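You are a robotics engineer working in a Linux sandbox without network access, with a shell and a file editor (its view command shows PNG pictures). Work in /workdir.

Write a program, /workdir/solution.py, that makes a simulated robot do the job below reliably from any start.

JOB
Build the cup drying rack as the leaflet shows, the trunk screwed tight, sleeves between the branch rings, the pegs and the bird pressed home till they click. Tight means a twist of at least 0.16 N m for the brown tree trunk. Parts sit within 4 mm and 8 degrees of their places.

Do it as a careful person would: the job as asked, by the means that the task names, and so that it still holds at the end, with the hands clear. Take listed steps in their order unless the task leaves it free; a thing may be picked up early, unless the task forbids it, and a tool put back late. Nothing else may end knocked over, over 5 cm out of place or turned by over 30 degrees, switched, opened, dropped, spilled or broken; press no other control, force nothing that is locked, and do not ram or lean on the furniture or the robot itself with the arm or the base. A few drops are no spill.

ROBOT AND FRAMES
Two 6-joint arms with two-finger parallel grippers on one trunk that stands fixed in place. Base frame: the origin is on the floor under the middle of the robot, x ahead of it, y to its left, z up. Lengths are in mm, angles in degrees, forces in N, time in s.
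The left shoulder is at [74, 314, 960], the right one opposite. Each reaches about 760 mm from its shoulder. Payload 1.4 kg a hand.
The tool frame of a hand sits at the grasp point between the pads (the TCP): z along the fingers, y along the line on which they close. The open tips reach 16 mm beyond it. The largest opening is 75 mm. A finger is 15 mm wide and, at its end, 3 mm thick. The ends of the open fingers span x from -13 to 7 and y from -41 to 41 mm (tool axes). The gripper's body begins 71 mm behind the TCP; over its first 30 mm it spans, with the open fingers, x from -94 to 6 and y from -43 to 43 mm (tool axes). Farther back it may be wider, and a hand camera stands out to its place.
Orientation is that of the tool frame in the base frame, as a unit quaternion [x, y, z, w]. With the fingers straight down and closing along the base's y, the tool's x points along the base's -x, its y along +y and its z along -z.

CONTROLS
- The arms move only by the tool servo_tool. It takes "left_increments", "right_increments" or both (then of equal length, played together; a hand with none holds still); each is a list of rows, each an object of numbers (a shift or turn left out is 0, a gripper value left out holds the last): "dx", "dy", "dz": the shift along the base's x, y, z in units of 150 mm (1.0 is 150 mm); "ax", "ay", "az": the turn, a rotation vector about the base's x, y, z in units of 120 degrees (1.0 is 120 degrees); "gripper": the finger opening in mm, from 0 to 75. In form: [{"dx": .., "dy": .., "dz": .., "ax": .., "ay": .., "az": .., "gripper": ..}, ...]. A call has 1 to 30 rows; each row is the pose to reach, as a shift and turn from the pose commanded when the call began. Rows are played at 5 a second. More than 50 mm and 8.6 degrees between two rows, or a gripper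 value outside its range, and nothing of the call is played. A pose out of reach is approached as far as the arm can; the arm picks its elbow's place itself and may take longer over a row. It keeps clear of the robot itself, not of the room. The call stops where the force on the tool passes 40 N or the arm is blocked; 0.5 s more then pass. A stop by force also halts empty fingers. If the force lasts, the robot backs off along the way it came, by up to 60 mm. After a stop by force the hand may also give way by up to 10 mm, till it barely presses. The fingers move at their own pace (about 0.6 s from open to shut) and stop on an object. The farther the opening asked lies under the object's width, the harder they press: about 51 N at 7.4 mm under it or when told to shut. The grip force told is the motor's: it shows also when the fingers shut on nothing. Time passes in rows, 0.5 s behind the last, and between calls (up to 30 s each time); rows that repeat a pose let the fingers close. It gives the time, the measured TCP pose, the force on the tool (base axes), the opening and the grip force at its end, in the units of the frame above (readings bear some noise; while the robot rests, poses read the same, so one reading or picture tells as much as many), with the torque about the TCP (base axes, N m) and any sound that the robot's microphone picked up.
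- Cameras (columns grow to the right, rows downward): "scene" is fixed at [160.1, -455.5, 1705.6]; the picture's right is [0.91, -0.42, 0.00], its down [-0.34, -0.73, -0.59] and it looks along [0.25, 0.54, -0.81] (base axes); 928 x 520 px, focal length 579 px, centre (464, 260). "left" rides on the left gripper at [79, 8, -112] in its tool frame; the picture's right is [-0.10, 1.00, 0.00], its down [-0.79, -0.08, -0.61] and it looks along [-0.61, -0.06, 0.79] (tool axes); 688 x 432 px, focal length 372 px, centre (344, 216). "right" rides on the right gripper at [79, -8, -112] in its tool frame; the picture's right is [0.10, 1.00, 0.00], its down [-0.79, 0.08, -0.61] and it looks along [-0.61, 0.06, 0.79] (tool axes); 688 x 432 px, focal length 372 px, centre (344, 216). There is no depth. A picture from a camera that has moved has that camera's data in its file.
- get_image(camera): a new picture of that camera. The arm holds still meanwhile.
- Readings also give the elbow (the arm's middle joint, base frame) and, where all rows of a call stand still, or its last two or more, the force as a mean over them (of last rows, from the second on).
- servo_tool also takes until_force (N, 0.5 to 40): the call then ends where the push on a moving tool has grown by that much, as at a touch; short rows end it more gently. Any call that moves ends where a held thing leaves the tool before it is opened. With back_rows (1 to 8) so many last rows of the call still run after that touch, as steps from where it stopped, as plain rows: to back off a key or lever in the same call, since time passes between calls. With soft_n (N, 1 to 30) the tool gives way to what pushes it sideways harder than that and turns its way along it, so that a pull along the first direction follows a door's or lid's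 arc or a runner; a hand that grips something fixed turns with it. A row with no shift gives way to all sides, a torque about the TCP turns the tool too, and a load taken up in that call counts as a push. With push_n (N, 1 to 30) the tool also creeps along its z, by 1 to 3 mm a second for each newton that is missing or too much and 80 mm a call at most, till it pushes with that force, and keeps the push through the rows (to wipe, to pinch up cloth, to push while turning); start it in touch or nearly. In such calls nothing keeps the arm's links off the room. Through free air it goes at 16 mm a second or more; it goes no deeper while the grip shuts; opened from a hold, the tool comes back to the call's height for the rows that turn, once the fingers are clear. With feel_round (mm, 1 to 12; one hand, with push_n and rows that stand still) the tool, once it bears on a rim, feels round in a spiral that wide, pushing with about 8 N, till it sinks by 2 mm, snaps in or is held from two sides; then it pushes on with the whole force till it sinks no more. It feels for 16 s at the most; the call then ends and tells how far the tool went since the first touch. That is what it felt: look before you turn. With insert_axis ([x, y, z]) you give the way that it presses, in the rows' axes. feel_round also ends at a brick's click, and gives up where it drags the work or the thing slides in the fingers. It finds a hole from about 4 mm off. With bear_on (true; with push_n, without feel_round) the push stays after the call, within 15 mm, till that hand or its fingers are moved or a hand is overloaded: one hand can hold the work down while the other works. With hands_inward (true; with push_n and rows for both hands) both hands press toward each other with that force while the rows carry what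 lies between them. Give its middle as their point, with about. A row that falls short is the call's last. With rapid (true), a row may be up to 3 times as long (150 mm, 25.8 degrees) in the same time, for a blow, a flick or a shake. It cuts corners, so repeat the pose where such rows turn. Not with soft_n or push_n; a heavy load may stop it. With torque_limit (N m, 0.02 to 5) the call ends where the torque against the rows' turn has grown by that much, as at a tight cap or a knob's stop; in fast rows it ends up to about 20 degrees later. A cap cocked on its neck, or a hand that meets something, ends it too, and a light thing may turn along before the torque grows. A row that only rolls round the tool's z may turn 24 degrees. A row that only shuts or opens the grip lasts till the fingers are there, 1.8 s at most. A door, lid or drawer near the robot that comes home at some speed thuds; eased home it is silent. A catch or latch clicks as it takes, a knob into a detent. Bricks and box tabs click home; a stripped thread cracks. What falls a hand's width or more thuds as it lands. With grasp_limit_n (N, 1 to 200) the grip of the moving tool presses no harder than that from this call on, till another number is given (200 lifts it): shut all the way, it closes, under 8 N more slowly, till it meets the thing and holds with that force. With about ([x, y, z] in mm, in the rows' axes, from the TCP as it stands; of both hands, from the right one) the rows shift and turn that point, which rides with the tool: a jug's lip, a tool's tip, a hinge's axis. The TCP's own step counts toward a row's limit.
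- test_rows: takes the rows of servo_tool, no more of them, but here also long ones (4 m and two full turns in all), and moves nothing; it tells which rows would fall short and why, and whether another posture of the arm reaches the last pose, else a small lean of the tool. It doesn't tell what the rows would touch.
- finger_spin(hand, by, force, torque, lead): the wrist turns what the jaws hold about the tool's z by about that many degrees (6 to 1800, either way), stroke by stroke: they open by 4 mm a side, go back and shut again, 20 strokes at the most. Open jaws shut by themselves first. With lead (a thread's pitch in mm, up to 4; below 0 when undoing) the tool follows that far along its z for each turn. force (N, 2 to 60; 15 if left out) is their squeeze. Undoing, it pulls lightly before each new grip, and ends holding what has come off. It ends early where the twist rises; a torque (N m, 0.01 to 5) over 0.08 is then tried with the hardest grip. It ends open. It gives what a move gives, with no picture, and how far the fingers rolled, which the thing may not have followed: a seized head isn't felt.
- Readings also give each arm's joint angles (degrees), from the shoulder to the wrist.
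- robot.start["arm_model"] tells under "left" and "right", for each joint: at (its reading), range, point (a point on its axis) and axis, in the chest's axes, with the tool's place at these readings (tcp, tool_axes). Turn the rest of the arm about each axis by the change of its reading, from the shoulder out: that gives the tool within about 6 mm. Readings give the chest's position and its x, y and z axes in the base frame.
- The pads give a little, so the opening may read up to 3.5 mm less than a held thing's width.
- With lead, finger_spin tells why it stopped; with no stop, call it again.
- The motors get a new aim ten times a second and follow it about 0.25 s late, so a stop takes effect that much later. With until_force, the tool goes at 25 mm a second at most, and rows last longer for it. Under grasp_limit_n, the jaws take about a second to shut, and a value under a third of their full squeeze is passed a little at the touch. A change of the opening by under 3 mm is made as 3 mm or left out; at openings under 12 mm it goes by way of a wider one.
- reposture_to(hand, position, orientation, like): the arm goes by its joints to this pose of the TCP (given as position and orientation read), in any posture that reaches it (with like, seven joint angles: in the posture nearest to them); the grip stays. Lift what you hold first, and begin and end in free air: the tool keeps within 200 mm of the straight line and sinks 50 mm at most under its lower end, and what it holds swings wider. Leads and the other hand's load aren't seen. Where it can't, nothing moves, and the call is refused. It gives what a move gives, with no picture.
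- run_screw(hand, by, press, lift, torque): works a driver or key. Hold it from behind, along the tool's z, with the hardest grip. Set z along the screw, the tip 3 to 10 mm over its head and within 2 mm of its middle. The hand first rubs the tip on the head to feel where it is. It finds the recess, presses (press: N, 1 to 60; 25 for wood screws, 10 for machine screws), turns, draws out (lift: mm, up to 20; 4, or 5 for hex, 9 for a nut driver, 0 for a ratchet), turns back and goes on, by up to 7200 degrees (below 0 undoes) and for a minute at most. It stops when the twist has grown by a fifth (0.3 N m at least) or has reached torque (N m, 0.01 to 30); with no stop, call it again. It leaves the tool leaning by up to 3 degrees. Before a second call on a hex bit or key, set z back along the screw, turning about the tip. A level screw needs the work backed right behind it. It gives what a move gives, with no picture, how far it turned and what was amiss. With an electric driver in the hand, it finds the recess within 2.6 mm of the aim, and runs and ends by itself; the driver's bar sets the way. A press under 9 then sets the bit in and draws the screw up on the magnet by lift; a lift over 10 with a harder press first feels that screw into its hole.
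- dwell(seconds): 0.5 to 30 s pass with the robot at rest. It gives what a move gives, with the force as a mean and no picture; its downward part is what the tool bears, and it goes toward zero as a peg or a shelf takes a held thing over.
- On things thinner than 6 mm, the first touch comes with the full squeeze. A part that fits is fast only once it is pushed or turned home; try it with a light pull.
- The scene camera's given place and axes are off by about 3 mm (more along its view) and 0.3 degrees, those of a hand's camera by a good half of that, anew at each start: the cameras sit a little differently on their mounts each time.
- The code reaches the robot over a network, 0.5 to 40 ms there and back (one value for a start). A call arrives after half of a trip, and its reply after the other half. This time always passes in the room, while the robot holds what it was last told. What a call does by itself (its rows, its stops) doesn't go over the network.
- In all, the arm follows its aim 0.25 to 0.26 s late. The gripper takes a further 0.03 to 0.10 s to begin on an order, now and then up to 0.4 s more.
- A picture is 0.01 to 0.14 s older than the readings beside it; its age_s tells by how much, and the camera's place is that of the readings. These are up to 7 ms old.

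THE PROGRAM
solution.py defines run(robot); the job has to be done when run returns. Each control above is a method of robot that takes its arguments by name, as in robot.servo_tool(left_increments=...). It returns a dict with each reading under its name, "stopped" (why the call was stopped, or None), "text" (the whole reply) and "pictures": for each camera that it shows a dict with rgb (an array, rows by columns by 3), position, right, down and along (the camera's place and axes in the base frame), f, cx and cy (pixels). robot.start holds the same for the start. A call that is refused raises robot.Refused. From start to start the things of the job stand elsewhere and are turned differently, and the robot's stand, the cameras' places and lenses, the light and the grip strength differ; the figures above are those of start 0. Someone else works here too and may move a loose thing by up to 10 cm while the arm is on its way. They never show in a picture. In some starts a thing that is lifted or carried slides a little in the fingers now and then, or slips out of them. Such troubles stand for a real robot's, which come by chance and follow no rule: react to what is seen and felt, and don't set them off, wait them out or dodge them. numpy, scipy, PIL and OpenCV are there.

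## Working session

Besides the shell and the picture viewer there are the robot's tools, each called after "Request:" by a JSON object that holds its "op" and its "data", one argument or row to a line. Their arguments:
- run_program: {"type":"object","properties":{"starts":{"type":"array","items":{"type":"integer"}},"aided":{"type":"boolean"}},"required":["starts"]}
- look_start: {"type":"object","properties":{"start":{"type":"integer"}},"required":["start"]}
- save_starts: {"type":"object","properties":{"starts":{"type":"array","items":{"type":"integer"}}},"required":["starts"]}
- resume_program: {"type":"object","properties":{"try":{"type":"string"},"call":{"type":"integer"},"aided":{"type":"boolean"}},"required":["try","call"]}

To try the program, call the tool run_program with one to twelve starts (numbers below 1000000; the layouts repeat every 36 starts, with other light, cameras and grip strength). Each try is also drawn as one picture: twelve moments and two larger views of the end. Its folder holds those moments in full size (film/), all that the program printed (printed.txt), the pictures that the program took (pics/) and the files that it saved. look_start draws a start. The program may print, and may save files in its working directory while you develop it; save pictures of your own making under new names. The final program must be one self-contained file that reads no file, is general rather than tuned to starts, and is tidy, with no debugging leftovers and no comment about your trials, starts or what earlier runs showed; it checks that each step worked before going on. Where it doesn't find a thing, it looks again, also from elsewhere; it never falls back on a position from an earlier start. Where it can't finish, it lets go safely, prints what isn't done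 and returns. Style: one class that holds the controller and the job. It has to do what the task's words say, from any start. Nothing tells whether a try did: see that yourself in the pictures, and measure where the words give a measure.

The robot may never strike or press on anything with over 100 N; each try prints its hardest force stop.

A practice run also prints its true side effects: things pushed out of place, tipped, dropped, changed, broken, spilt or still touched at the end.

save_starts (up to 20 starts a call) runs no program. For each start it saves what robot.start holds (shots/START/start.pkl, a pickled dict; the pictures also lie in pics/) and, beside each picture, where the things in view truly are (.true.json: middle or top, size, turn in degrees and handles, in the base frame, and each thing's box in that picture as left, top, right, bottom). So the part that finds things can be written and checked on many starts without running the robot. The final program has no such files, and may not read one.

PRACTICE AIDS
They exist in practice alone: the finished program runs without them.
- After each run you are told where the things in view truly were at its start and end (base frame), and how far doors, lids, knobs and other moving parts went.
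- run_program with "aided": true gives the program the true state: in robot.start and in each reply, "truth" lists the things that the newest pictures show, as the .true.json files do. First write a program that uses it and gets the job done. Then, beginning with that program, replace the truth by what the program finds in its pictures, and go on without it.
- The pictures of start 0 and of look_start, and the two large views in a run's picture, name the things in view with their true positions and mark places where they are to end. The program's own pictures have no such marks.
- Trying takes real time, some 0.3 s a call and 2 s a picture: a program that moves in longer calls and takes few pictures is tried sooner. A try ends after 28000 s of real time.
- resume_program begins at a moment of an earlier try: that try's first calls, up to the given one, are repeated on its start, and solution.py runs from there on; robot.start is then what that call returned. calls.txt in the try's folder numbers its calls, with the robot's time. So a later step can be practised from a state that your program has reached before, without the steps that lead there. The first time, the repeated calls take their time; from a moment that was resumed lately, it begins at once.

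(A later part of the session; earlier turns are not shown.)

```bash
        if len(sights) > 8: self.note("offsets", result.x[4:].round(1), "rms", result.fun[19:].reshape(-1, 6).std(0).round(1)) #dbg
        return result.x[4:].reshape(2, 9)[:, 6:]

    def survey(self, hand):
        """Finds a hand's tray and the parts in it."""
        side, (colour, half) = 1 if hand == "left" else -1, TRAYS[hand]
        xs, ys = np.arange(170, 780, 4.0), side * 300 + np.arange(-340, 340, 4.0)
        target, chart = np.array([self.base[0, 3], self.base[1, 3] + side * 290, TRAY_FLOOR]), 0
        kinds = list({id(step[0]): step[0] for step in LEAFLET if step[0].hand == hand}.values())
        for k, (aside, across) in enumerate(((0, 0), (0, 70), (0, -70), (30, 0), (-30, 0), (20, 90), (-20, -90))):
            view = self.look_at(hand, target + side * across * Y, 965, aside)
            chart = chart + top_down(view, likeness(view.rgb, colour) - 0.05, TRAY_FLOOR + 4, xs, ys)
            covered, self.trays[hand] = best_rectangle(np.clip(chart, -0.1, 1), xs, ys, half, np.arange(-16, 16.1, 2))
            target = self.trays[hand][:3, 3] + TRAY_FLOOR * Z
            self.note("tray %.2f" % covered, to_vector(self.trays[hand])[[0, 1, 5]]) #dbg
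            for sort in kinds:
                self.spot(view, sort, lambda place: norm(place[:2] - target[:2]) < 260)
            self.show(view, [(p.kind.standing, p.pose) for p in self.loose]) #dbg
            if k >= 2 and not any(map(self.missing, kinds)):
                break

    def missing(self, sort):
        """How many parts of a sort are still to be found."""
        return sum(step[0] is sort for step in LEAFLET) - sum(part.kind is sort for part in self.loose + self.seated)

    def spot(self, view, sort, wanted):
        """Adds the standing parts of a sort that a picture shows to the loose ones, or betters their poses."""
        step = {5: 5, 90: 10, 180: 9, 360: 45}[sort.period]
        yaws = np.arange(-18, 19, step) + 90 if sort is HOOP else np.arange(0, sort.period, step)
        fits = [fit(view, sort.standing, pose, spread((4, 4, 1), (0.7, 0.7, step / 2)))
                for pose in proposals(view, sort.standing, shift(z=sort.floor) @ turn(2, yaws), wanted, 10)]
        taken = self.cover(view, self.seated, 0)
        for found in sorted(fits, key=lambda found: -found.share ** 3 * found.count):
            whole = len(outline(view, sort.standing, found.pose, None, 10000)[0])
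            body, worth = paint(view, sort.standing.solids, found.pose), found.share ** 3 * found.count / max(whole, 1)
            if found.share < 0.8 or found.count < max(25, 0.55 * whole) or (body & taken).sum() > 0.4 * body.sum():
                continue
            taken |= body
            rivals = [part for part in self.loose if norm(part.pose[:2, 3] - found.pose[:2, 3]) < 21]
            if not rivals and not self.missing(sort):
                rivals = sorted((part for part in self.loose if part.kind is sort), key=lambda part: part.worth)[:1]
                if not rivals:
                    return
            if all(part.worth < worth for part in rivals) and (self.missing(sort) or any(part.kind is sort for part in rivals)):
                self.loose = [part for part in self.loose if not any(part is rival for rival in rivals)]
                self.loose.append(SimpleNamespace(kind=sort, pose=upright(found.pose), worth=worth))

    def search(self, sort, near):
        """Looks for a part round a place, then all over the table."""
        side = 1 if sort.hand == "left" else -1
        tray, base = self.trays[sort.hand][:3, 3], self.base[:3, 3]
        for place, aside in ((near, 0), (near + 60 * Y, 30), (near - 60 * Y, -30), (tray + side * 60 * Y, 0), ((tray + base) / 2, 0), (base, 0)):
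            view = self.look_at(sort.hand, np.append(place[:2], TRAY_FLOOR), 940, aside)
            self.spot(view, sort, lambda place: 170 < place[0] < self.far + 30 and abs(place[1]) < 640)
            self.show(view, [(p.kind.standing, p.pose) for p in self.loose]) #dbg
            if not self.missing(sort):
                return

    # ------------------------------------------------------------ the base

    def work_place(self):
        """Where the base can be turned between the trays, and how it must stand for both arms to reach all of it."""
        middles = [tray[0, 3] for tray in self.trays.values()]
        spots = shift(np.clip(400, min(middles) - 80, max(middles)), np.arange(-200, 260, 2.0), BASE_TOP)
        gaps = np.min([norm(np.maximum(np.abs((inv(self.trays[hand]) @ spots)[:, :2, 3]) - TRAYS[hand][1], 0), axis=1)
                       for hand in HANDS], axis=0) - 157
        spot = spots[np.argmax(np.minimum(gaps, 20) - 0.01 * np.abs(spots[:, 1, 3] - 30))]
        self.note("gap", gaps.max()) #dbg
        bearings = [np.degrees(np.arctan2(*(spot[:2, 3] - ARM_FOOT[hand][:2])[::-1])) for hand in HANDS]
        return spot @ turn(2, np.mean(bearings) + 45)

    def bring_base(self):
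        goal = self.work_place()
        for _ in range(8):
            self.find_base(self.active)
            away, angle = goal[:3, 3] - self.base[:3, 3], wrap(yaw_of(goal) - yaw_of(self.base))
            self.note("base off", away, angle) #dbg
            if norm(away) < 12 and abs(angle) < 7:
                return
            shifts = np.linspace(0, 1, 2 + int(norm(away) / 15)) if norm(away) > 5 else np.zeros(1)
            turns = np.linspace(0, angle, 2 + int(abs(angle) / 8))[1:] if abs(angle) > 3 else np.zeros(0)
            way = shift(*np.outer(away, shifts)) @ self.base
            self.haul(np.concatenate([way, way[-1] @ turn(2, turns)]))
        raise RuntimeError("the base could not be brought within reach")

    def haul(self, way):
        """Spreads the fingers in the well and slides the base along as much of a way as one grip allows."""
        yaw, tilt = (grid.ravel() for grid in np.meshgrid(np.arange(0, 360, 12.0), (5.0, 15.0, 25.0, 35.0)))
        holds, points, plans = shift(*WELL, -5) @ hand_down(yaw, tilt) @ shift(z=-10), self.obstacles()[::3], []
        for hand in HANDS:
            margins = np.full((len(way), len(holds)), -1.0)
            margins[0] = self.margin(hand, way[0] @ holds, 32, points, lifts=(0, 40), up=50)
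            for k in range(1, len(way)):
                live = margins[k - 1] > 4
                margins[k, live] = np.minimum(margins[k - 1, live], self.margin(hand, way[k] @ holds[live], 32, points, up=40))
            steps = (margins > 4).sum(0)
            worth = steps + np.minimum(margins[steps - 1, np.arange(len(holds))], 12) / 6 - tilt / 30 + (hand == self.active)
            plans.append((worth.max(), hand, holds[worth.argmax()], steps[worth.argmax()]))
        _, hand, hold, steps = max(plans, key=lambda plan: plan[0])
        self.note("haul", hand, steps, "of", len(way), "tilt %.0f" % (180 - lean_of(hold))) #dbg
        if steps < 2:
            raise RuntimeError("the base's well is out of reach")
        self.travel(hand, shift(z=45) @ self.base @ hold, grip=12)
        if not self.see_rack(self.look(hand), play=3) or norm(self.base[:2, 3] - way[0][:2, 3]) > 12:
            return
        self.glide(hand, shift(z=15) @ self.base @ hold)
        self.glide(hand, self.base @ hold, 5)
        self.fingers(hand, 50)
        if self.arms[hand].width < 40:
            path, drift = [], self.tool(hand) @ inv(way[0] @ hold)
            for before, pose in zip(way, way[1:steps]):
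                move = to_vector(inv(before) @ pose)
                move = np.append(pose[:3, 3] - before[:3, 3], 85 * np.radians(move[5]))
                move /= norm(move)
                joints = inverse(hand, shift(z=drift[2, 3] * 0) @ pose @ hold)
                path.append(joints + yield_under(hand, joints, inv(hold)[:3, 3], 3.5 * move[:3] - 2 * Z, 0.33 * move[3]))
            self.follow(hand, path, 14, free=False)
            self.ease(hand)
            self.set_base(self.tool(hand) @ inv(hold))
            self.note("hauled, off by", to_vector(inv(way[steps - 1]) @ self.tool(hand) @ inv(hold)).round(1)) #dbg
        self.fingers(hand, 12)
        self.rise(hand, 45)

    # ------------------------------------------------------------ taking a part

    def seat_margins(self, sort, place, entry, seat, grasps):
        """The margin of each grasp of a part over its place, for the way in and for letting go."""
        poses = self.base @ shift(*place, max(seat, entry - 30)) @ grasps
        return self.margin(sort.hand, poses, sort.thick + 9, self.obstacles(), lifts=(0, 15, 35), up=entry + 25 - max(seat, entry - 30))

    def plan_grasp(self, part, step):
        """The hand's pose on a part, in the part's frame, that suits both its tray and its place, and its worth."""
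        sort = part.kind
        least, best, most = sort.tilts
        tilt, yaw = np.meshgrid(np.arange(least, most + 1, 5.0), np.arange(0, 360, 5.0), indexing="ij")
        grasps = shift(z=sort.pinch) @ hand_down(yaw, tilt) @ shift(z=-sort.depth)
        own = sort.shape.points[norm(sort.shape.points[:, :2], axis=1) > sort.thick / 2 + 4.5]
        if sort.sides:
            fits = np.isin(yaw, sort.sides)
        else:
            fits = hand_distance(sort.hand, sort.thick, apply(inv(grasps), own)).min(-1, initial=9) > 2
        worths = []
        for frame in (part.pose, self.base):
            margins = np.full(yaw.shape, -50.0)
            if frame is part.pose:
                margins[fits] = self.margin(sort.hand, frame @ grasps[fits], sort.thick + sort.gap, self.obstacles(part), lifts=(0, 20, 45), up=45)
            else:
                margins[fits] = self.seat_margins(*step, grasps[fits])
            strain = np.abs(inverse(sort.hand, frame @ (grasps if frame is part.pose else shift(*step[1], step[2]) @ grasps))[..., 4:]).sum(-1)
            worths.append((np.minimum(margins, 4) + 0.15 * np.minimum(margins, 10) - 0.006 * strain).reshape(len(tilt), -1, sort.period // 5))
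        total = worths[0] + worths[1].max(1, keepdims=True) - 0.05 * np.abs(tilt - best).reshape(worths[0].shape)
        return grasps.reshape(-1, 4, 4)[total.argmax()], total.max()

    def take(self, step):
        """Picks up a part for a step and measures how it lies in the fingers."""
        sort = step[0]
        hand, arm = sort.hand, self.arms[sort.hand]
        if not any(part.kind is sort for part in self.loose):
            self.search(sort, self.trays[hand][:3, 3])
        plans = [(*self.plan_grasp(part, step), part) for part in self.loose if part.kind is sort]
        if not plans:
            raise RuntimeError(f"no {sort.name} was found")
        grasp, worth, part = max(plans, key=lambda plan: plan[1])
        self.note("take", sort.name, part.pose[:3, 3].round(), "worth %.1f tilt %.0f" % (worth, 180 - lean_of(grasp)), inverse(hand, part.pose @ grasp).round()) #dbg
        self.travel(hand, shift(z=40) @ part.pose @ grasp, grip=sort.thick + sort.gap)
        view = self.look(hand)
        found = fit(view, sort.standing, part.pose, spread((4, 4, 1.2), (0.6, 0.6, min(4, sort.period / 30))), draws=3000)
        self.note("  seen %.2f/%d" % (found.share, found.count), to_vector(inv(part.pose) @ found.pose).round(1)); self.show(view, [(sort.standing, found.pose)]) #dbg
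        if found.share < 0.65 or found.count < 30:
            self.loose = [other for other in self.loose if other is not part]
            self.search(sort, part.pose[:3, 3])
            raise RuntimeError(f"the {sort.name} was not where it had been")
        part.pose = found.pose
        self.glide(hand, shift(z=12) @ part.pose @ grasp)
        self.glide(hand, part.pose @ grasp, 5)
        tool = self.tool(hand)
        self.fingers(hand, 0)
        self.note("  grip %.1f" % arm.width, "off", to_vector(inv(part.pose @ grasp) @ tool).round(1), "moved", to_vector(inv(tool) @ self.tool(hand))[:3].round(1)) #dbg
        if not sort.thick - 4 < arm.width < sort.thick + 2.5:
            self.fingers(hand, sort.thick + sort.gap)
            self.rise(hand, 45)
            raise RuntimeError(f"the fingers missed the {sort.name}")
        self.loose = [other for other in self.loose if other is not part]
        self.held = SimpleNamespace(kind=sort, hand=hand, grasp=inv(tool) @ part.pose, origin=part.pose, share=0.0)
        self.held.grasp[1, 3] -= apply(self.held.grasp, sort.pinch * Z)[1]
        self.held.doubt = summed(found.doubt, spread((0.5, 1.5, 0.5), (1.2, 0.5, 1.5), inv(self.held.grasp)))
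        self.rise(hand, 18, pace=5)
        self.rise(hand, 22)
        self.see_held(self.look(hand))
        self.note("  lifted", self.text2); self.show(self.view, self.items2) #dbg

    def see_held(self, view):
        """Measures anew how the part lies in the fingers; it may have slid between the pads. Gives what it hides."""
        held, shape = self.held, self.held.kind.shape
        if self.arms[held.hand].width < held.kind.thick - 4.5:
            raise RuntimeError(f"the {held.kind.name} slipped out")
        pads, pose = inv(held.grasp), view.tool @ held.grasp
        found = fit(view, shape, pose, held.doubt)
        slid = fit(view, shape, pose, spread((4, 0.7, 4), (0.7, 5, 1), pads), draws=4000)
        slid = fit(view, shape, slid.pose, spread((1.2, 0.5, 1.2), (0.5, 1.5, 1), pads))
        self.text2 = "held %.2f/%d wide %.2f/%d" % (found.share, found.count, slid.share, slid.count) #dbg
        if slid.share > found.share + 0.06 and slid.count > 0.8 * found.count:
            found = slid
            self.text2 += " SLID" #dbg
        self.text2 += " by %s sw %.1f" % (to_vector(inv(pose) @ found.pose).round(1), found.swell); self.items2 = [(shape, found.pose)]; self.view = view #dbg
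        if found.share > 0.4:
            held.grasp = inv(view.tool) @ found.pose
            held.doubt = summed(found.doubt, spread(0.1, 0.1, pads))
        return paint(view, shape.solids, view.tool @ held.grasp, 3)

    # ------------------------------------------------------------ putting it in

    def watch(self, entry, play=1.0):
        """Sees the held part and the rack in one picture; gives the part's pose on the base, or None."""
        view = self.look(self.held.hand)
        sure = self.see_rack(view, self.see_held(view), play, stack=entry == TRUNK_TOP)
        pose = inv(self.base) @ view.tool @ self.held.grasp
        self.note("    at", pose[:3, 3].round(1), "lean %.1f" % lean_of(pose), self.text2, self.text); self.show(view, self.items + self.items2) #dbg
        return pose if sure else None

    def landing(self, goal):
        """Where the held part would come down if only the shoulder moved.

        Gives the miss in x, y and yaw, the steps of the wrist that mend it, and the shoulder's step.
        """
        hand, grasp = self.held.hand, self.held.grasp
        pose, slopes = self.tool(hand) @ grasp, jacobian(hand, self.joints(hand), grasp[:3, 3])
        way = np.append(goal[:3, 3] - pose[:3, 3], to_vector(goal @ inv(pose))[5])
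        steps = np.linalg.solve(slopes[[0, 1, 2, 5]][:, [1, 3, 4, 5]], way)
        miss = np.append(way[:2] - slopes[:2, 1] * way[2] / slopes[2, 1], way[3])
        return miss, np.append(np.zeros(3), steps[1:]), steps[0]

    def resting_aim(self, hand):
        """Aims under which no joint is about to slip."""
        arm = self.arms[hand]
        return arm.read + 0.25 * np.clip(arm.aim - arm.read, -arm.lag, arm.lag)

    def line_up(self, goal, tolerance):
        """Nudges the wrist till the part would come down on the goal; gives how far it moved the part."""
        hand, arm, moved = self.held.hand, self.arms[self.held.hand], None
        twist = {5: 6.0, 180: 0.7}.get(self.held.kind.period, 2.0)
        for count in range(9):
            miss, steps, _ = self.landing(goal)
            moved = norm(miss[:2]) if moved is None else moved
            if norm(miss[:2]) < tolerance + 0.04 * count and abs(miss[2]) < twist or count == 8:
                self.note("      lined up in", count, miss.round(1), "from %.1f" % moved) #dbg
                break
            slopes = jacobian(hand, self.joints(hand), self.held.grasp[:3, 3])
            effect = np.abs(steps) * np.hypot(norm(slopes[:2], axis=0) / tolerance, slopes[5] / twist)
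            use = effect >= min(0.6, effect.max())
            target = np.where(use, arm.read + steps, self.resting_aim(hand))
            # A joint at rest sticks, so it backs off and comes in again, always from the same side.
            back, final = target - use * (arm.lag + 0.7), target + use * arm.fine
            self.send(hand, [*stepped(hand, arm.aim, back, 40, 7), back, final - 0.7 * use, final - 0.35 * use, final])
            arm.fine += 0.25 * np.clip(target - arm.read, -1, 1) * use
        return moved

    def enter(self, step):
        """Brings the held part over its place and lowers it till it has gone in."""
        sort, place, entry, seat = step
        hand, arm = sort.hand, self.arms[sort.hand]
        spins = turn(2, np.arange(0, 360, sort.period))
        margins = self.seat_margins(*step, spins @ inv(self.held.grasp))
        strain = np.abs(inverse(hand, self.base @ shift(*place, entry) @ spins @ inv(self.held.grasp))[:, 4:]).sum(-1)
        worth = np.minimum(margins, 4) + 0.15 * np.minimum(margins, 10) - 0.006 * strain
        goal = shift(*place, entry) @ spins[worth.argmax()]
        self.note("  enter margin %.1f" % margins[worth.argmax()], inverse(hand, self.base @ goal @ inv(self.held.grasp)).round()) #dbg

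        def over(height):
            return self.base @ shift(z=height) @ goal @ inv(self.held.grasp)

        self.set_base(self.base)
        self.travel(hand, over(28))
        if self.watch(entry, 3) is None:
            raise RuntimeError("the base was not where it had been")
        for attempt, aside in enumerate([(0, 0)] * 2 + [(1.2, 0), (-1.2, 0), (2.4, 0), (-2.4, 0), (0, 1.3), (0, -1.3), (3.6, 0), (-3.6, 0)]):
            self.glide(hand, over(14))
            self.glide(hand, over(5.5), 4)
            heading = turn(2, yaw_of(self.tool(hand)))
            for _ in range(3):
                self.watch(entry, 1.5)
                target = shift(*apply(heading, (*aside, 0))) @ self.base @ goal
                if self.line_up(target, 0.55) < 2.5:
                    break
            rest, drop = self.resting_aim(hand), self.landing(target)[2]
            dips = [0, 1.0, *np.linspace(1.2, 2.5 + drop, 6), 2.5 + drop]
            self.send(hand, rest + np.outer(dips, SHOULDER_ONLY))
            self.note("      dropped", (inv(self.base) @ self.tool(hand) @ self.held.grasp)[:3, 3].round(1)) #dbg
            self.press(hand, 3, self.held.grasp[:3, 3])
            pose = self.watch(entry, 2)
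            if pose is not None and pose[2, 3] < entry - 3.2 and norm(pose[:2, 3] - place) < 5:
                self.note("  IN", sort.name, "attempt", attempt, "bias", (heading[:3, :3].T @ self.base[:3, :3] @ (pose[:3, 3] - (*place, entry))).round(1)) #dbg
                return goal
            self.note("  MISS", sort.name, attempt) #dbg
            self.ease(hand)
        raise RuntimeError(f"the {sort.name} would not go in")

    def push_home(self, step, goal):
        """Takes the part, which has gone in, the rest of the way."""
        sort, place, entry, seat = step
        hand, grasp = sort.hand, self.held.grasp
        if sort.snaps:
            for force in (9, 16, 23, 30):
                if not self.clicked:
                    self.press(hand, force, grasp[:3, 3])
                    self.note("    pressed", force, (inv(self.base) @ self.tool(hand) @ grasp)[:3, 3].round(1)) #dbg
        elif entry == TRUNK_TOP:
            levels = np.arange(entry - 12, seat + 0.5, -2.0)
            poses = self.base @ shift(z=levels - entry) @ goal @ inv(grasp)
            clear = self.clearance(hand, poses, sort.thick + 9, self.obstacles()) > 2.5
            self.ease(hand)
            self.glide(hand, poses[max(0, np.argmin(np.append(clear, False)) - 1)], 6, free=False)
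            self.note("    lowered to", (inv(self.base) @ self.tool(hand) @ grasp)[:3, 3].round(1), "want", levels[max(0, np.argmin(np.append(clear, False)) - 1)], self.reply[hand + "_ft_force"]) #dbg
        else:
            self.press(hand, 5, grasp[:3, 3])
        self.ease(hand)

    def let_go(self, step):
        sort, place, entry, seat = step
        hand = sort.hand
        pose = inv(self.base) @ self.tool(hand) @ self.held.grasp
        self.fingers(hand, sort.thick + (sort.gap if sort is TRUNK else 9))
        self.held = None
        self.seated.append(SimpleNamespace(kind=sort, seat=shift(*place, seat) @ turn(2, yaw_of(pose))))

    def check_seat(self, step):
        """Looks whether the part that was put in last sits as it should."""
        sort, place, entry, seat = step
        part = self.seated[-1]
        view = self.look(sort.hand)
        self.seated.pop()
        self.see_rack(view, paint(view, sort.standing.solids, self.base @ part.seat, 8), 2, stack=entry == TRUNK_TOP)
        self.seated.append(part)
        found = fit(view, sort.standing, self.base @ part.seat, spread((0.5, 0.5, 3), (1, 1, min(4, sort.period / 20))), draws=3000)
        pose = inv(self.base) @ found.pose
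        self.note("  CHECK", sort.name, "%.2f/%d" % (found.share, found.count), (pose[:3, 3] - (*place, seat)).round(1), "lean %.1f yaw %.1f" % (lean_of(pose), wrap(yaw_of(pose), sort.period)), "click", self.clicked, self.text); self.show(view, self.items + [(sort.standing, found.pose)]) #dbg
        part.seat = shift(*place, seat) @ turn(2, yaw_of(pose))

    def screw_trunk(self):
        """Turns the trunk down in strokes till the twist has risen and the pads slip."""
        hand, arm, trunk = TRUNK.hand, self.arms[TRUNK.hand], self.seated[0]
        tilt, yaw = np.meshgrid((25.0, 30.0, 35.0, 40.0), np.arange(170, -100, -6.0), indexing="ij")
        holds = shift(z=125) @ hand_down(yaw, tilt)
        margins = self.margin(hand, shift(*apply(self.base, (*STUD, 3))) @ holds, 45, self.obstacles(trunk))
        worst = np.lib.stride_tricks.sliding_window_view(margins, 21, axis=1).min(-1)
        row, first = np.unravel_index(np.argmax(np.minimum(worst, 14) - tilt[:, :1] / 5), worst.shape)
        holds = holds[row, first:first + 21][margins[row, first:first + 21] > 2]
        self.note("screw", tilt[row, 0], yaw[row, first], len(holds), worst[row, first]) #dbg

        def stroke(order, sink=0.0, **options):
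            place = shift(*(self.base @ trunk.seat)[:3, 3] - sink * Z)
            self.follow(hand, inverse(hand, place @ holds[order]), 25, **options)
            return self.reply[hand + "_moment"][2]

        trunk.seat = shift(*STUD, 6)
        ahead, back, tight = np.arange(len(holds)), np.arange(len(holds))[::-1], 0
        now = np.argmin(np.abs(wrap(yaw_of(holds) - yaw_of(self.tool(hand)))))
        stroke(ahead[now:])
        stroke(back)
        idle = stroke(ahead)
        for _ in range(40):
            stroke(back, grip=45, wait=3)
            view = self.look(hand)
            self.see_rack(view, play=4)
            found = fit(view, TRUNK.shape, self.base @ trunk.seat, spread((2, 2, 1), (0.3, 0.3, 0)))
            pose = inv(self.base) @ found.pose
            if found.share < 0.5:
                raise RuntimeError("the trunk is not on its stud")
            trunk.seat = shift(*STUD, np.clip(pose[2, 3], 0, 7))
            if norm(pose[:2, 3] - STUD) > 2.5:
                self.base = self.base @ shift(*(pose[:2, 3] - STUD))
            self.show(view, self.items + [(TRUNK.shape, found.pose)]) if _ % 6 == 0 else 0 #dbg
            if tight >= 2:
                trunk.seat = shift(*STUD, 0)
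                return
            twist = stroke(ahead, 1.2, grip=0, wait=4, free=False) - idle
            self.note("  stroke %.2f" % found.share, pose[:3, 3].round(1), "twist %.2f w %.1f" % (twist, arm.width), self.text) #dbg
            tight = tight + 1 if twist > 0.18 and pose[2, 3] < 3 else 0
        raise RuntimeError("the trunk did not come tight")

    def install(self, step):
        sort = step[0]
        self.take(step)
        self.clicked = False
        goal = self.enter(step)
        self.push_home(step, goal)
        self.let_go(step)
        if sort is TRUNK:
            self.screw_trunk()
            self.glide(sort.hand, self.tool(sort.hand) @ shift(z=-45))
            self.rise(sort.hand, 30)
            self.find_base(sort.hand)
        else:
            self.rise(sort.hand, 32 if step[2] < TRUNK_TOP else 45)
            self.check_seat(step)

    # ------------------------------------------------------------ the job

    def prepare(self):
        self.calibrate()
        for hand in ("right", "left"):
            self.survey(hand)
        self.far = max(tray[0, 3] for tray in self.trays.values()) + 165
        self.note("FOUND", len(self.loose), [(p.kind.name[:3], *p.pose[:2, 3].round().astype(int).tolist(), round(float(p.worth), 2)) for p in self.loose]); self.checkpoint("surveyed") #dbg
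        self.bring_base()

    def build(self):
        if not self.trays:
            self.prepare()
        while len(self.seated) < min(len(LEAFLET), self.stop):
            self.checkpoint("step %d" % len(self.seated)) #dbg
            self.install(LEAFLET[len(self.seated)])
        self.checkpoint("end") #dbg
        for hand in HANDS:
            self.park(hand)
EOF
cat >> dev/geo.py <<'EOF'


def stepped(hand, first, last, length, angle, least=1):
    """Joint angles on the way from first to last, in steps that shift and turn the tool by no more than that."""
    poses = forward(hand, np.linspace(first, last, 5))
    steps = to_vector(inv(poses[:-1]) @ poses[1:])
    count = 4 * max(norm(steps[:, :3], axis=1).max() / length, norm(steps[:, 3:], axis=1).max() / angle)
    return np.linspace(first, last, max(least, int(np.ceil(count))) + 1)[1:]


def raised(hand, joints, height, pull):
    """Joint angles with the tool higher and drawn in towards the arm's foot."""
    pose = forward(hand, joints)
    inward = ARM_FOOT[hand][:2] - pose[:2, 3]
    return inverse(hand, shift(*(pull * inward / norm(inward)), height) @ pose)
EOF
sed -i 's/^from scipy.spatial import ConvexHull/from scipy.spatial import ConvexHull, cKDTree/' dev/geo.py
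cat > dev/harness.py <<'EOF'


import pickle, os, glob, time, traceback, io
class Counted:
    def __init__(self, robot, n=0):
        self._r, self.n, self.start, self.Refused = robot, n, robot.start, robot.Refused
    def __getattr__(self, name):
        f = getattr(self._r, name)
        def call(*a, **k):
            self.n += 1
            return f(*a, **k)
        return call
ALLK = {s[0].name: s[0] for s in LEAFLET}
class P_(pickle.Pickler):
    def persistent_id(self, o): return o.name if isinstance(o, SimpleNamespace) and hasattr(o, 'pinch') and hasattr(o, 'tilts') else None
class U_(pickle.Unpickler):
    def persistent_load(self, n): return ALLK[n]
T0 = time.time(); LOGF = []; META = []
def _note(self, *a):
    if not LOGF: LOGF.append(open('log.txt', 'w'))
    print('%4d' % self.robot.n, *a, file=LOGF[0], flush=True)
def _keep(self, v):
    v.n = self.robot.n; META.append({**{k: x for k, x in vars(v).items() if k not in ('rgb', 'hidden')}, 'width': self.arms[v.hand].width, 'base': self.base, 'grasp': self.held and self.held.grasp, 'kind': self.held and self.held.kind.name, 'seated': [(p.kind.name, p.seat) for p in self.seated]})
    pickle.dump(META, open('meta.pkl', 'wb'))
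def _show(self, v, items):
    cv2.imwrite('o%04d.jpg' % v.n, overlay(v, items, 1))
def _checkpoint(self, tag):
    d = {k: v for k, v in self.__dict__.items() if k not in ('robot', 'reply', 'view', 'items', 'items2')}
    P_(open(f'state_{self.robot.n}.pkl', 'wb')).dump(d); self.note('CHECKPOINT', tag, 't=%.0f' % (time.time() - T0))
RackBuilder.note, RackBuilder.keep, RackBuilder.show, RackBuilder.checkpoint, RackBuilder.stop = _note, _keep, _show, _checkpoint, 99
def restore(robot, folder, n):
    B = RackBuilder.__new__(RackBuilder); B.__dict__.update(U_(open(f'/workdir/runs/{folder}/state_{n}.pkl', 'rb')).load())
    B.robot = Counted(robot, n); B.read(robot.start); return B
def guarded(B, f):
    try: f()
    except Exception as e:
        B.note('CRASH', traceback.format_exc()[-900:]); print('CRASH', B.robot.n, repr(e))
    print('seated', len(B.seated), 'calls', B.robot.n, 'real %.0f' % (time.time() - T0))
EOF
cat > dev/mk.sh <<'EOF'
#!/bin/bash
# mk.sh [folder call [stop]]
cd /workdir; cat dev/geo.py dev/shapes.py dev/vis.py dev/kit.py dev/core.py dev/dbg.py dev/harness.py > solution.py
if [ -n "$2" ]; then echo "
def run(robot):
    B = restore(robot, '$1', $2); B.stop = ${3:-99}; guarded(B, B.build)" >> solution.py
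else echo "
def run(robot):
    B = RackBuilder(Counted(robot)); B.stop = ${1:-99}; guarded(B, B.build)" >> solution.py; fi
python3 -c "exec(open('/workdir/solution.py').read())"
EOF
dev/mk.sh 1
```

```text
(no output)
```

Request:
{"op": "run_program", "data": {
  "starts": [11,16]
}}

```text
start 11: the program ran to its end; ended at 308 s after 189 calls; force stops 0; side effects: dryer trunk is still touched; picture: runs/025_start11/film.png
truly, at the start (base frame, mm): green rack base middle [490.0, 31.0, 763.0], turned -83.0 degrees; white plate hoop middle [456.0, 360.0, 784.0], turned -90.0 degrees; white plate hoop middle [456.0, 320.0, 784.0], turned -90.0 degrees; white plate hoop middle [456.0, 280.0, 784.0], turned -90.0 degrees; white plate hoop middle [456.0, 240.0, 784.0], turned -90.0 degrees; blue spoon holder middle [432.0, -187.0, 775.0], turned 88.0 degrees; large green branch ring middle [626.0, -207.0, 762.0], turned 88.0 degrees; brown trunk sleeve middle [492.0, -306.0, 759.0], turned 165.0 degrees; medium orange branch ring middle [524.0, -199.0, 762.0], turned 88.0 degrees; brown trunk sleeve middle [474.0, -348.0, 759.0], turned 88.0 degrees; small pink branch ring middle [548.0, -305.0, 762.0], turned -99.0 degrees; short yellow peg middle [576.0, 375.0, 780.0], turned 90.0 degrees; short yellow peg middle [576.0, 325.0, 780.0], turned 90.0 degrees; short yellow peg middle [576.0, 275.0, 780.0], turned 90.0 degrees; short yellow peg middle [576.0, 225.0, 780.0], turned 90.0 degrees; tall teal peg middle [626.0, 375.0, 803.0], turned 90.0 degrees
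truly, at the end (base frame, mm): green rack base middle [436.0, 21.0, 763.0], turned 43.0 degrees; white plate hoop middle [456.0, 360.0, 784.0], turned -90.0 degrees; white plate hoop middle [456.0, 320.0, 784.0], turned -90.0 degrees; white plate hoop middle [456.0, 280.0, 784.0], turned -90.0 degrees; white plate hoop middle [456.0, 240.0, 784.0], turned -90.0 degrees; blue spoon holder middle [432.0, -187.0, 775.0], turned 88.0 degrees; large green branch ring middle [626.0, -207.0, 762.0], turned 88.0 degrees; brown trunk sleeve middle [492.0, -306.0, 759.0], turned 165.0 degrees; medium orange branch ring middle [524.0, -199.0, 762.0], turned 88.0 degrees; brown trunk sleeve middle [474.0, -348.0, 759.0], turned 88.0 degrees; small pink branch ring middle [548.0, -305.0, 762.0], turned -99.0 degrees; short yellow peg middle [576.0, 375.0, 780.0], turned 90.0 degrees; short yellow peg middle [576.0, 325.0, 780.0], turned 90.0 degrees; short yellow peg middle [576.0, 275.0, 780.0], turned 90.0 degrees; short yellow peg middle [576.0, 225.0, 780.0], turned 90.0 degrees; tall teal peg middle [626.0, 375.0, 803.0], turned 90.0 degrees
CRASH 189 RuntimeError('the trunk would not go in')
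seated 0 calls 189 real 244

start 16: the program ran to its end; ended at 372 s after 126 calls; force stops 0; side effects: none; picture: runs/025_start16/film.png
truly, at the start (base frame, mm): green rack base middle [416.0, -79.0, 763.0], turned -146.0 degrees; white plate hoop middle [351.0, 257.0, 784.0], turned -90.0 degrees; white plate hoop middle [350.0, 217.0, 784.0], turned -90.0 degrees; white plate hoop middle [350.0, 177.0, 784.0], turned -90.0 degrees; white plate hoop middle [350.0, 137.0, 784.0], turned -90.0 degrees; blue spoon holder middle [319.0, -300.0, 775.0], turned 90.0 degrees; large green branch ring middle [528.0, -326.0, 762.0], turned 171.0 degrees; brown trunk sleeve middle [366.0, -405.0, 759.0], turned 90.0 degrees; medium orange branch ring middle [412.0, -310.0, 762.0], turned 90.0 degrees; brown trunk sleeve middle [366.0, -460.0, 759.0], turned 90.0 degrees; small pink branch ring middle [436.0, -430.0, 762.0], turned 90.0 degrees; short yellow peg middle [471.0, 272.0, 780.0], turned 90.0 degrees; short yellow peg middle [470.0, 222.0, 780.0], turned 90.0 degrees; short yellow peg middle [470.0, 172.0, 780.0], turned 90.0 degrees; short yellow peg middle [470.0, 122.0, 780.0], turned 90.0 degrees; tall teal peg middle [521.0, 272.0, 803.0], turned 90.0 degrees
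truly, at the end (base frame, mm): green rack base middle [406.0, -79.0, 763.0], turned 35.0 degrees; white plate hoop middle [351.0, 257.0, 784.0], turned -90.0 degrees; white plate hoop middle [350.0, 217.0, 784.0], turned -90.0 degrees; white plate hoop middle [350.0, 177.0, 784.0], turned -90.0 degrees; white plate hoop middle [350.0, 137.0, 784.0], turned -90.0 degrees; blue spoon holder middle [319.0, -300.0, 775.0], turned 90.0 degrees; large green branch ring middle [528.0, -326.0, 762.0], turned 171.0 degrees; brown trunk sleeve middle [366.0, -405.0, 759.0], turned 90.0 degrees; medium orange branch ring middle [412.0, -310.0, 762.0], turned 90.0 degrees; brown trunk sleeve middle [366.0, -460.0, 759.0], turned 90.0 degrees; small pink branch ring middle [436.0, -430.0, 762.0], turned 90.0 degrees; short yellow peg middle [471.0, 272.0, 780.0], turned 90.0 degrees; short yellow peg middle [470.0, 222.0, 780.0], turned 90.0 degrees; short yellow peg middle [470.0, 172.0, 780.0], turned 90.0 degrees; short yellow peg middle [470.0, 122.0, 780.0], turned 90.0 degrees; tall teal peg middle [521.0, 272.0, 803.0], turned 90.0 degrees
seated 1 calls 126 real 267
```

```bash
cd /workdir; for d in runs/025*; do echo $d; cut -c1-420 $d/log.txt | tail -60; done
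```

```text
runs/025_start11
 104     at [11.6 35.  20.1] lean 0.1 held 0.81/104 wide 0.80/103 by [-0.1 -0.1  0.1 -0.1 -0.1 -0.1] sw 0.3 base 1.00/160 by [ 0.9  0.5  0.   0.1 -0.  -0.2]
 108       lined up in 4 [ 0.3  0.  -0.1] from 5.2
 109     at [17.1 37.5 21.9] lean 1.0 held 0.80/103 wide 0.80/102 by [ 0.  -0.1  0.1 -0.1 -0.1 -0.1] sw 0.3 base 1.00/141 by [ 0.2 -1.4  0.7 -0.  -0.1 -0. ]
 110       lined up in 1 [ 0.1 -0.1  0.2] from 1.5
 111       dropped [14.7 36.4 13.6]
 113     at [15.4 35.8 14. ] lean 0.1 held 0.72/92 wide 0.75/96 by [ 0.   0.1  0.1  0.  -0.1 -0. ] sw 0.3 base 1.00/164 by [-1.1  0.9 -0.7  0.   0.1  0.1]
 113   MISS trunk 3
 117     at [14.5 35.2 24.7] lean 0.4 held 0.78/101 wide 0.77/99 by [-0.1 -0.1  0.  -0.  -0.  -0. ] sw 0.3 base 1.00/146 by [ 0.5 -0.3 -0.2  0.   0.1 -0.3]
 119       lined up in 2 [ 0.3  0.1 -0.1] from 0.9
 120       dropped [11.2 36.8 15.4]
 122     at [15.7 37.  15.5] lean 2.7 held 0.79/101 wide 0.87/112 SLID by [ 4.2  0.5  0.2  0.3 -3.3 -0.1] sw 0.1 base 1.00/168 by [-0.5  1.  -0.2 -0.  -0.   0.4]
 122   MISS trunk 4
 126     at [13.6 34.7 22.6] lean 0.2 held 0.95/123 wide 0.94/122 by [-0.1  0.   0.2  0.  -0.1 -0. ] sw 0.2 base 1.00/167 by [ 1.1  1.   0.2  0.  -0.   0.2]
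 129       lined up in 3 [-0.5  0.4  0.1] from 5.2
 130     at [19.1 36.  24.2] lean 1.1 held 0.88/114 wide 0.87/112 by [-0.3 -0.1  0.1 -0.1  0.   0. ] sw 0.1 base 1.00/150 by [ 0.  -0.6  0.6 -0.  -0.1 -0.2]
 130       lined up in 0 [-0.   0.2 -0.1] from 0.2
 131       dropped [16.1 35.4 15.2]
 133     at [17.2 36.  15.8] lean 0.5 held 0.91/118 wide 0.92/119 by [ 0.4  0.1  0.1  0.  -0.3 -0.1] sw 0.1 base 1.00/171 by [-1.3 -0.6 -0.7  0.   0.1  0.1]
 133   MISS trunk 5
 137     at [11.9 35.2 18.2] lean 0.2 held 0.95/122 wide 0.95/122 by [ 0.1  0.1  0.   0.  -0.1 -0. ] sw 0.0 base 1.00/170 by [ 2.   0.8  1.2 -0.  -0.2  0.1]
 138       lined up in 1 [-0.2  0.   0.2] from 2.9
 139     at [16.1 35.1 18.8] lean 0.6 held 0.92/119 wide 0.91/118 by [ 0.3 -0.   0.1 -0.  -0.2 -0. ] sw 0.1 base 1.00/168 by [-0.9 -0.5 -0.3  0.   0.1 -0.2]
 144       lined up in 5 [ 0.5 -0.4 -0. ] from 1.1
 145       dropped [14.3 35.7 15.2]
 147     at [15.  36.3 15.9] lean 0.5 held 0.94/122 wide 0.93/120 by [ 0.1  0.   0.   0.  -0.1  0. ] sw 0.0 base 1.00/173 by [-1.1 -0.7 -0.9 -0.   0.1  0.1]
 147   MISS trunk 6
 151     at [14.3 34.4 22.6] lean 0.2 held 0.97/126 wide 0.97/126 by [ 0.2 -0.   0.1  0.  -0.2 -0. ] sw 0.1 base 1.00/168 by [ 1.2  1.8  0.   0.  -0.   0.1]
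 152       lined up in 1 [-0.3  0.3 -0. ] from 3.6
 153     at [16.7 37.8 23.2] lean 0.9 held 0.95/122 wide 0.93/120 by [-0.  -0.1  0.  -0.  -0.1 -0. ] sw 0.0 base 1.00/161 by [-0.2 -0.9  0.4 -0.  -0.  -0.2]
 153       lined up in 0 [ 0.2 -0.5 -0.2] from 0.5
 154       dropped [13.1 37.4 15.9]
 156     at [13.8 37.8 16.2] lean 0.8 held 0.93/121 wide 0.93/121 by [-0.   0.1  0.   0.  -0.   0. ] sw 0.0 base 1.00/169 by [-0.9 -0.8 -0.4 -0.   0.   0.1]
 156   MISS trunk 7
 160     at [12.2 33.8 19.8] lean 0.1 held 1.00/130 wide 0.98/130 by [-0.   0.1  0.   0.1 -0.1  0. ] sw 0.0 base 1.00/168 by [ 1.   2.   0.1  0.  -0.  -0.1]
 168       lined up in 8 [-0.5  0.1  0. ] from 2.2
 169       dropped [10.3 35.8 16.6]
 171     at [11.  37.9 16.6] lean 0.9 held 0.96/125 wide 0.95/122 by [ 0.1 -0.   0.  -0.  -0.1 -0. ] sw -0.0 base 1.00/170 by [-0.7 -2.  -0.2 -0.1  0.   0.1]
 171   MISS trunk 8
 175     at [13.5 34.5 20.9] lean 0.1 held 0.98/127 wide 0.98/126 by [ 0.  -0.   0.   0.  -0.1  0. ] sw -0.0 base 1.00/169 by [ 1.4  1.7  0.9  0.  -0.2  0.1]
 182       lined up in 7 [ 0.5  0.3 -0. ] from 6.0
 183     at [19.7 38.9 22.2] lean 1.3 held 0.89/117 wide 0.91/118 by [ 0.  -0.1  0.1 -0.1 -0.  -0. ] sw 0.0 base 1.00/158 by [-0.9 -2.7 -0.1 -0.   0.1 -0.4]
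 184       lined up in 1 [-0.2 -0.3 -0.1] from 2.8
 185     at [19.8 36.  22.4] lean 1.2 held 0.95/124 wide 0.94/121 by [-0.   0.1  0.1  0.  -0.1  0. ] sw 0.0 base 1.00/161 by [ 0.3  0.3  0.1  0.  -0.  -0. ]
 185       lined up in 0 [-0.1  0.1 -0.1] from 0.1
 186       dropped [17.5 36.5 15.5]
 188     at [18.3 36.2 16. ] lean 0.6 held 0.93/121 wide 0.94/120 by [ 0.   0.1 -0.   0.  -0.   0. ] sw -0.0 base 1.00/172 by [-1.2  0.2 -0.6 -0.1  0.1  0.3]
 188   MISS trunk 9
 189 CRASH Traceback (most recent call last):
  File "solution.py", line 1373, in guarded
    try: f()
         ~^^
  File "solution.py", line 1313, in build
    self.install(LEAFLET[len(self.seated)])
    ~~~~~~~~~~~~^^^^^^^^^^^^^^^^^^^^^^^^^^^
  File "solution.py", line 1286, in install
    goal = self.enter(step)
  File "solution.py", line 1197, in enter
    raise RuntimeError(f"the {sort.name} would not go in")
RuntimeError: the trunk would not go in

runs/025_start16
   3 search base 1.00 396 [ 418.41  -79.69  760.99   -2.54    0.01 -142.94]
  14 search base 1.00 401 [ 430.05  -63.75  771.1     7.06    0.4  -145.21]
  20 offsets [-2.3 -0.7  0.9 -1.2 -1.4  2.8  0.9  0.8 -0.8 -2.3  0.4  0.8  4.2 -1.   0.2 -1.4  1.6  0.2] rms [0.7 0.9 1.4 0.8 1.  0.3]
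  22 offsets [-2.4 -0.7  0.8 -1.1 -1.4  2.8  0.9  0.8 -0.9 -2.4  0.2  1.   4.1 -1.   0.3 -1.5  1.5  0. ] rms [0.8 0.9 1.3 0.9 1.1 0.3]
  24 tray 0.63 [ 402. -392.   -4.]
  26 tray 0.74 [ 402. -388.   -2.]
  28 tray 0.80 [ 406. -388.   -2.]
  30 tray 0.81 [ 402. -388.   -2.]
  32 tray 0.85 [ 402. -388.   -2.]
  35 tray 0.29 [414. 192.  -2.]
  37 tray 0.33 [414. 192.  -2.]
  39 tray 0.36 [414. 192.  -2.]
  39 FOUND 20 [('hol', 297, -309, 0.97), ('sle', 339, -417, 1.0), ('tru', 503, -473, 0.66), ('pin', 408, -444, 0.87), ('gre', 510, -341, 0.83), ('sle', 340, -469, 1.0), ('ora', 393, -320, 0.96), ('bir', 267, -413, 0.74), ('yel', 465, 164, 1.0), ('yel', 468, 213, 0.92), ('tea', 515, 162, 1.0), ('tea', 518, 211, 0.9), ('hoo', 351, 253, 0.78), ('hoo', 349, 214, 0.75), ('yel', 471, 265, 0.85), ('hoo', 347, 137, 0.6), ('h
  39 CHECKPOINT surveyed t=83
  39 gap 17.315587827258184
  41 search base 1.00 390 [ 405.89  -90.07  765.51    0.1     0.11 -147.94]
  41 base off [-5.89 -1.93  0.  ] -175.86659471476923
  41 haul right 24 of 24 tilt 5
  50 hauled, off by [-1.5  0.8  0.3 -0.1 -0.1  3. ]
  54 search base 1.00 366 [400.82 -91.34 766.22   0.29   0.1   39.67]
  54 base off [-0.82 -0.66  0.  ] -3.470810623973165
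  54 CHECKPOINT step 0 t=110
  54 take trunk [ 503. -473.  749.] worth 11.0 tilt 15 [-21.  45.  67.  53.  -0.  -1.]
  56   seen 1.00/217 [ 6.4 -1.3  1.  -0.4 -0.4 -0. ]
  59   grip 10.6 off [-2.1  0.3  0.6 -0.3 -0.2  0. ] moved [ 0.1 -0.1  0.1]
  62   lifted held 0.99/137 wide 0.99/137 by [-0.1 -0.   0.6  0.3 -0.2 -0.2] sw 0.5
  62   enter margin 13.4 [37. 28. 87. 49.  1.  2.]
  64     at [ 9.9 41.7 42.4] lean 0.9 held 0.67/93 wide 0.70/96 by [ 0.   0.1 -0.   0.1  0.1 -0. ] sw 0.0 base 1.00/207 by [ 1.7 -2.9  1.4 -0.2 -0.1 -0.6]
  67     at [16.4 36.2 24.4] lean 0.1 held 0.71/97 wide 0.69/95 by [-0.  -0.  -0.   0.1  0.1 -0.1] sw -0.1 base 1.00/213 by [-1.7 -0.5 -1.4  0.   0.2 -0.2]
  71       lined up in 4 [ 0.2 -0.1 -0. ] from 1.3
  72       dropped [13.  37.3 12.9]
  74     at [13.6 35.8  8. ] lean 1.5 held 0.62/85 wide 0.62/85 by [-0.  -0.2  0.2 -0.1 -0.1 -0.1] sw 0.4 base 1.00/219 by [-0.2  2.  -0.6  0.2  0.   0.1]
  74   IN trunk attempt 0 bias [ 0.4  0.2 -8. ]
  77 screw 25.0 98.0 21 14.784201903971104
  83   stroke 0.77 [13.  35.   5.7] twist 0.07 w 10.6 base 1.00/119 by [ 1.9 -0.1  0.   0.1 -0.   0.4]
  86   stroke 0.76 [13.  35.1  5.4] twist 0.07 w 10.6 base 1.00/119 by [-0.2  0.4 -0.1  0.1 -0.  -0.2]
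  89   stroke 0.80 [13.  35.1  5. ] twist 0.10 w 10.6 base 1.00/119 by [ 0.3 -0.1 -0.1  0.   0.   0. ]
  92   stroke 0.80 [13.  35.2  4.7] twist 0.09 w 10.6 base 1.00/119 by [ 0.3  0.2 -0.1  0.1  0.  -0.1]
  95   stroke 0.82 [12.9 35.3  4.3] twist 0.09 w 10.6 base 1.00/117 by [ 0.4 -0.   0.   0.  -0.   0.1]
  98   stroke 0.81 [13.  35.3  4. ] twist 0.10 w 10.6 base 1.00/118 by [-0.1  0.  -0.2  0.  -0.  -0.1]
 101   stroke 0.80 [12.9 35.1  3.6] twist 0.08 w 10.6 base 1.00/118 by [-0.  -0.1 -0.1  0.  -0.  -0.2]
 104   stroke 0.78 [12.9 35.2  3.3] twist 0.06 w 10.6 base 1.00/120 by [ 0.5 -0.1 -0.   0.  -0.   0. ]
 107   stroke 0.77 [12.9 35.3  3. ] twist 0.08 w 10.6 base 1.00/121 by [-0.1  0.1  0.1  0.  -0.  -0.1]
 110   stroke 0.77 [13.  35.2  2.6] twist 0.11 w 10.6 base 1.00/121 by [ 0.3  0.  -0.1  0.  -0.  -0.1]
 113   stroke 0.78 [13.2 35.2  2.1] twist 0.07 w 10.6 base 1.00/119 by [-0.1  0.3 -0.2  0.   0.  -0. ]
 116   stroke 0.80 [12.9 35.3  1.8] twist 0.32 w 10.6 base 1.00/118 by [ 0.3 -0.2 -0.1  0.   0.  -0. ]
 119   stroke 0.75 [12.8 35.2  1.4] twist 0.27 w 10.6 base 0.99/122 by [-1.   2.5  0.1  0.  -0.  -1.4]
 125 search base 1.00 358 [393.83 -88.91 765.67  -0.09   0.11  33.02]
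 125 CHECKPOINT end t=265
```

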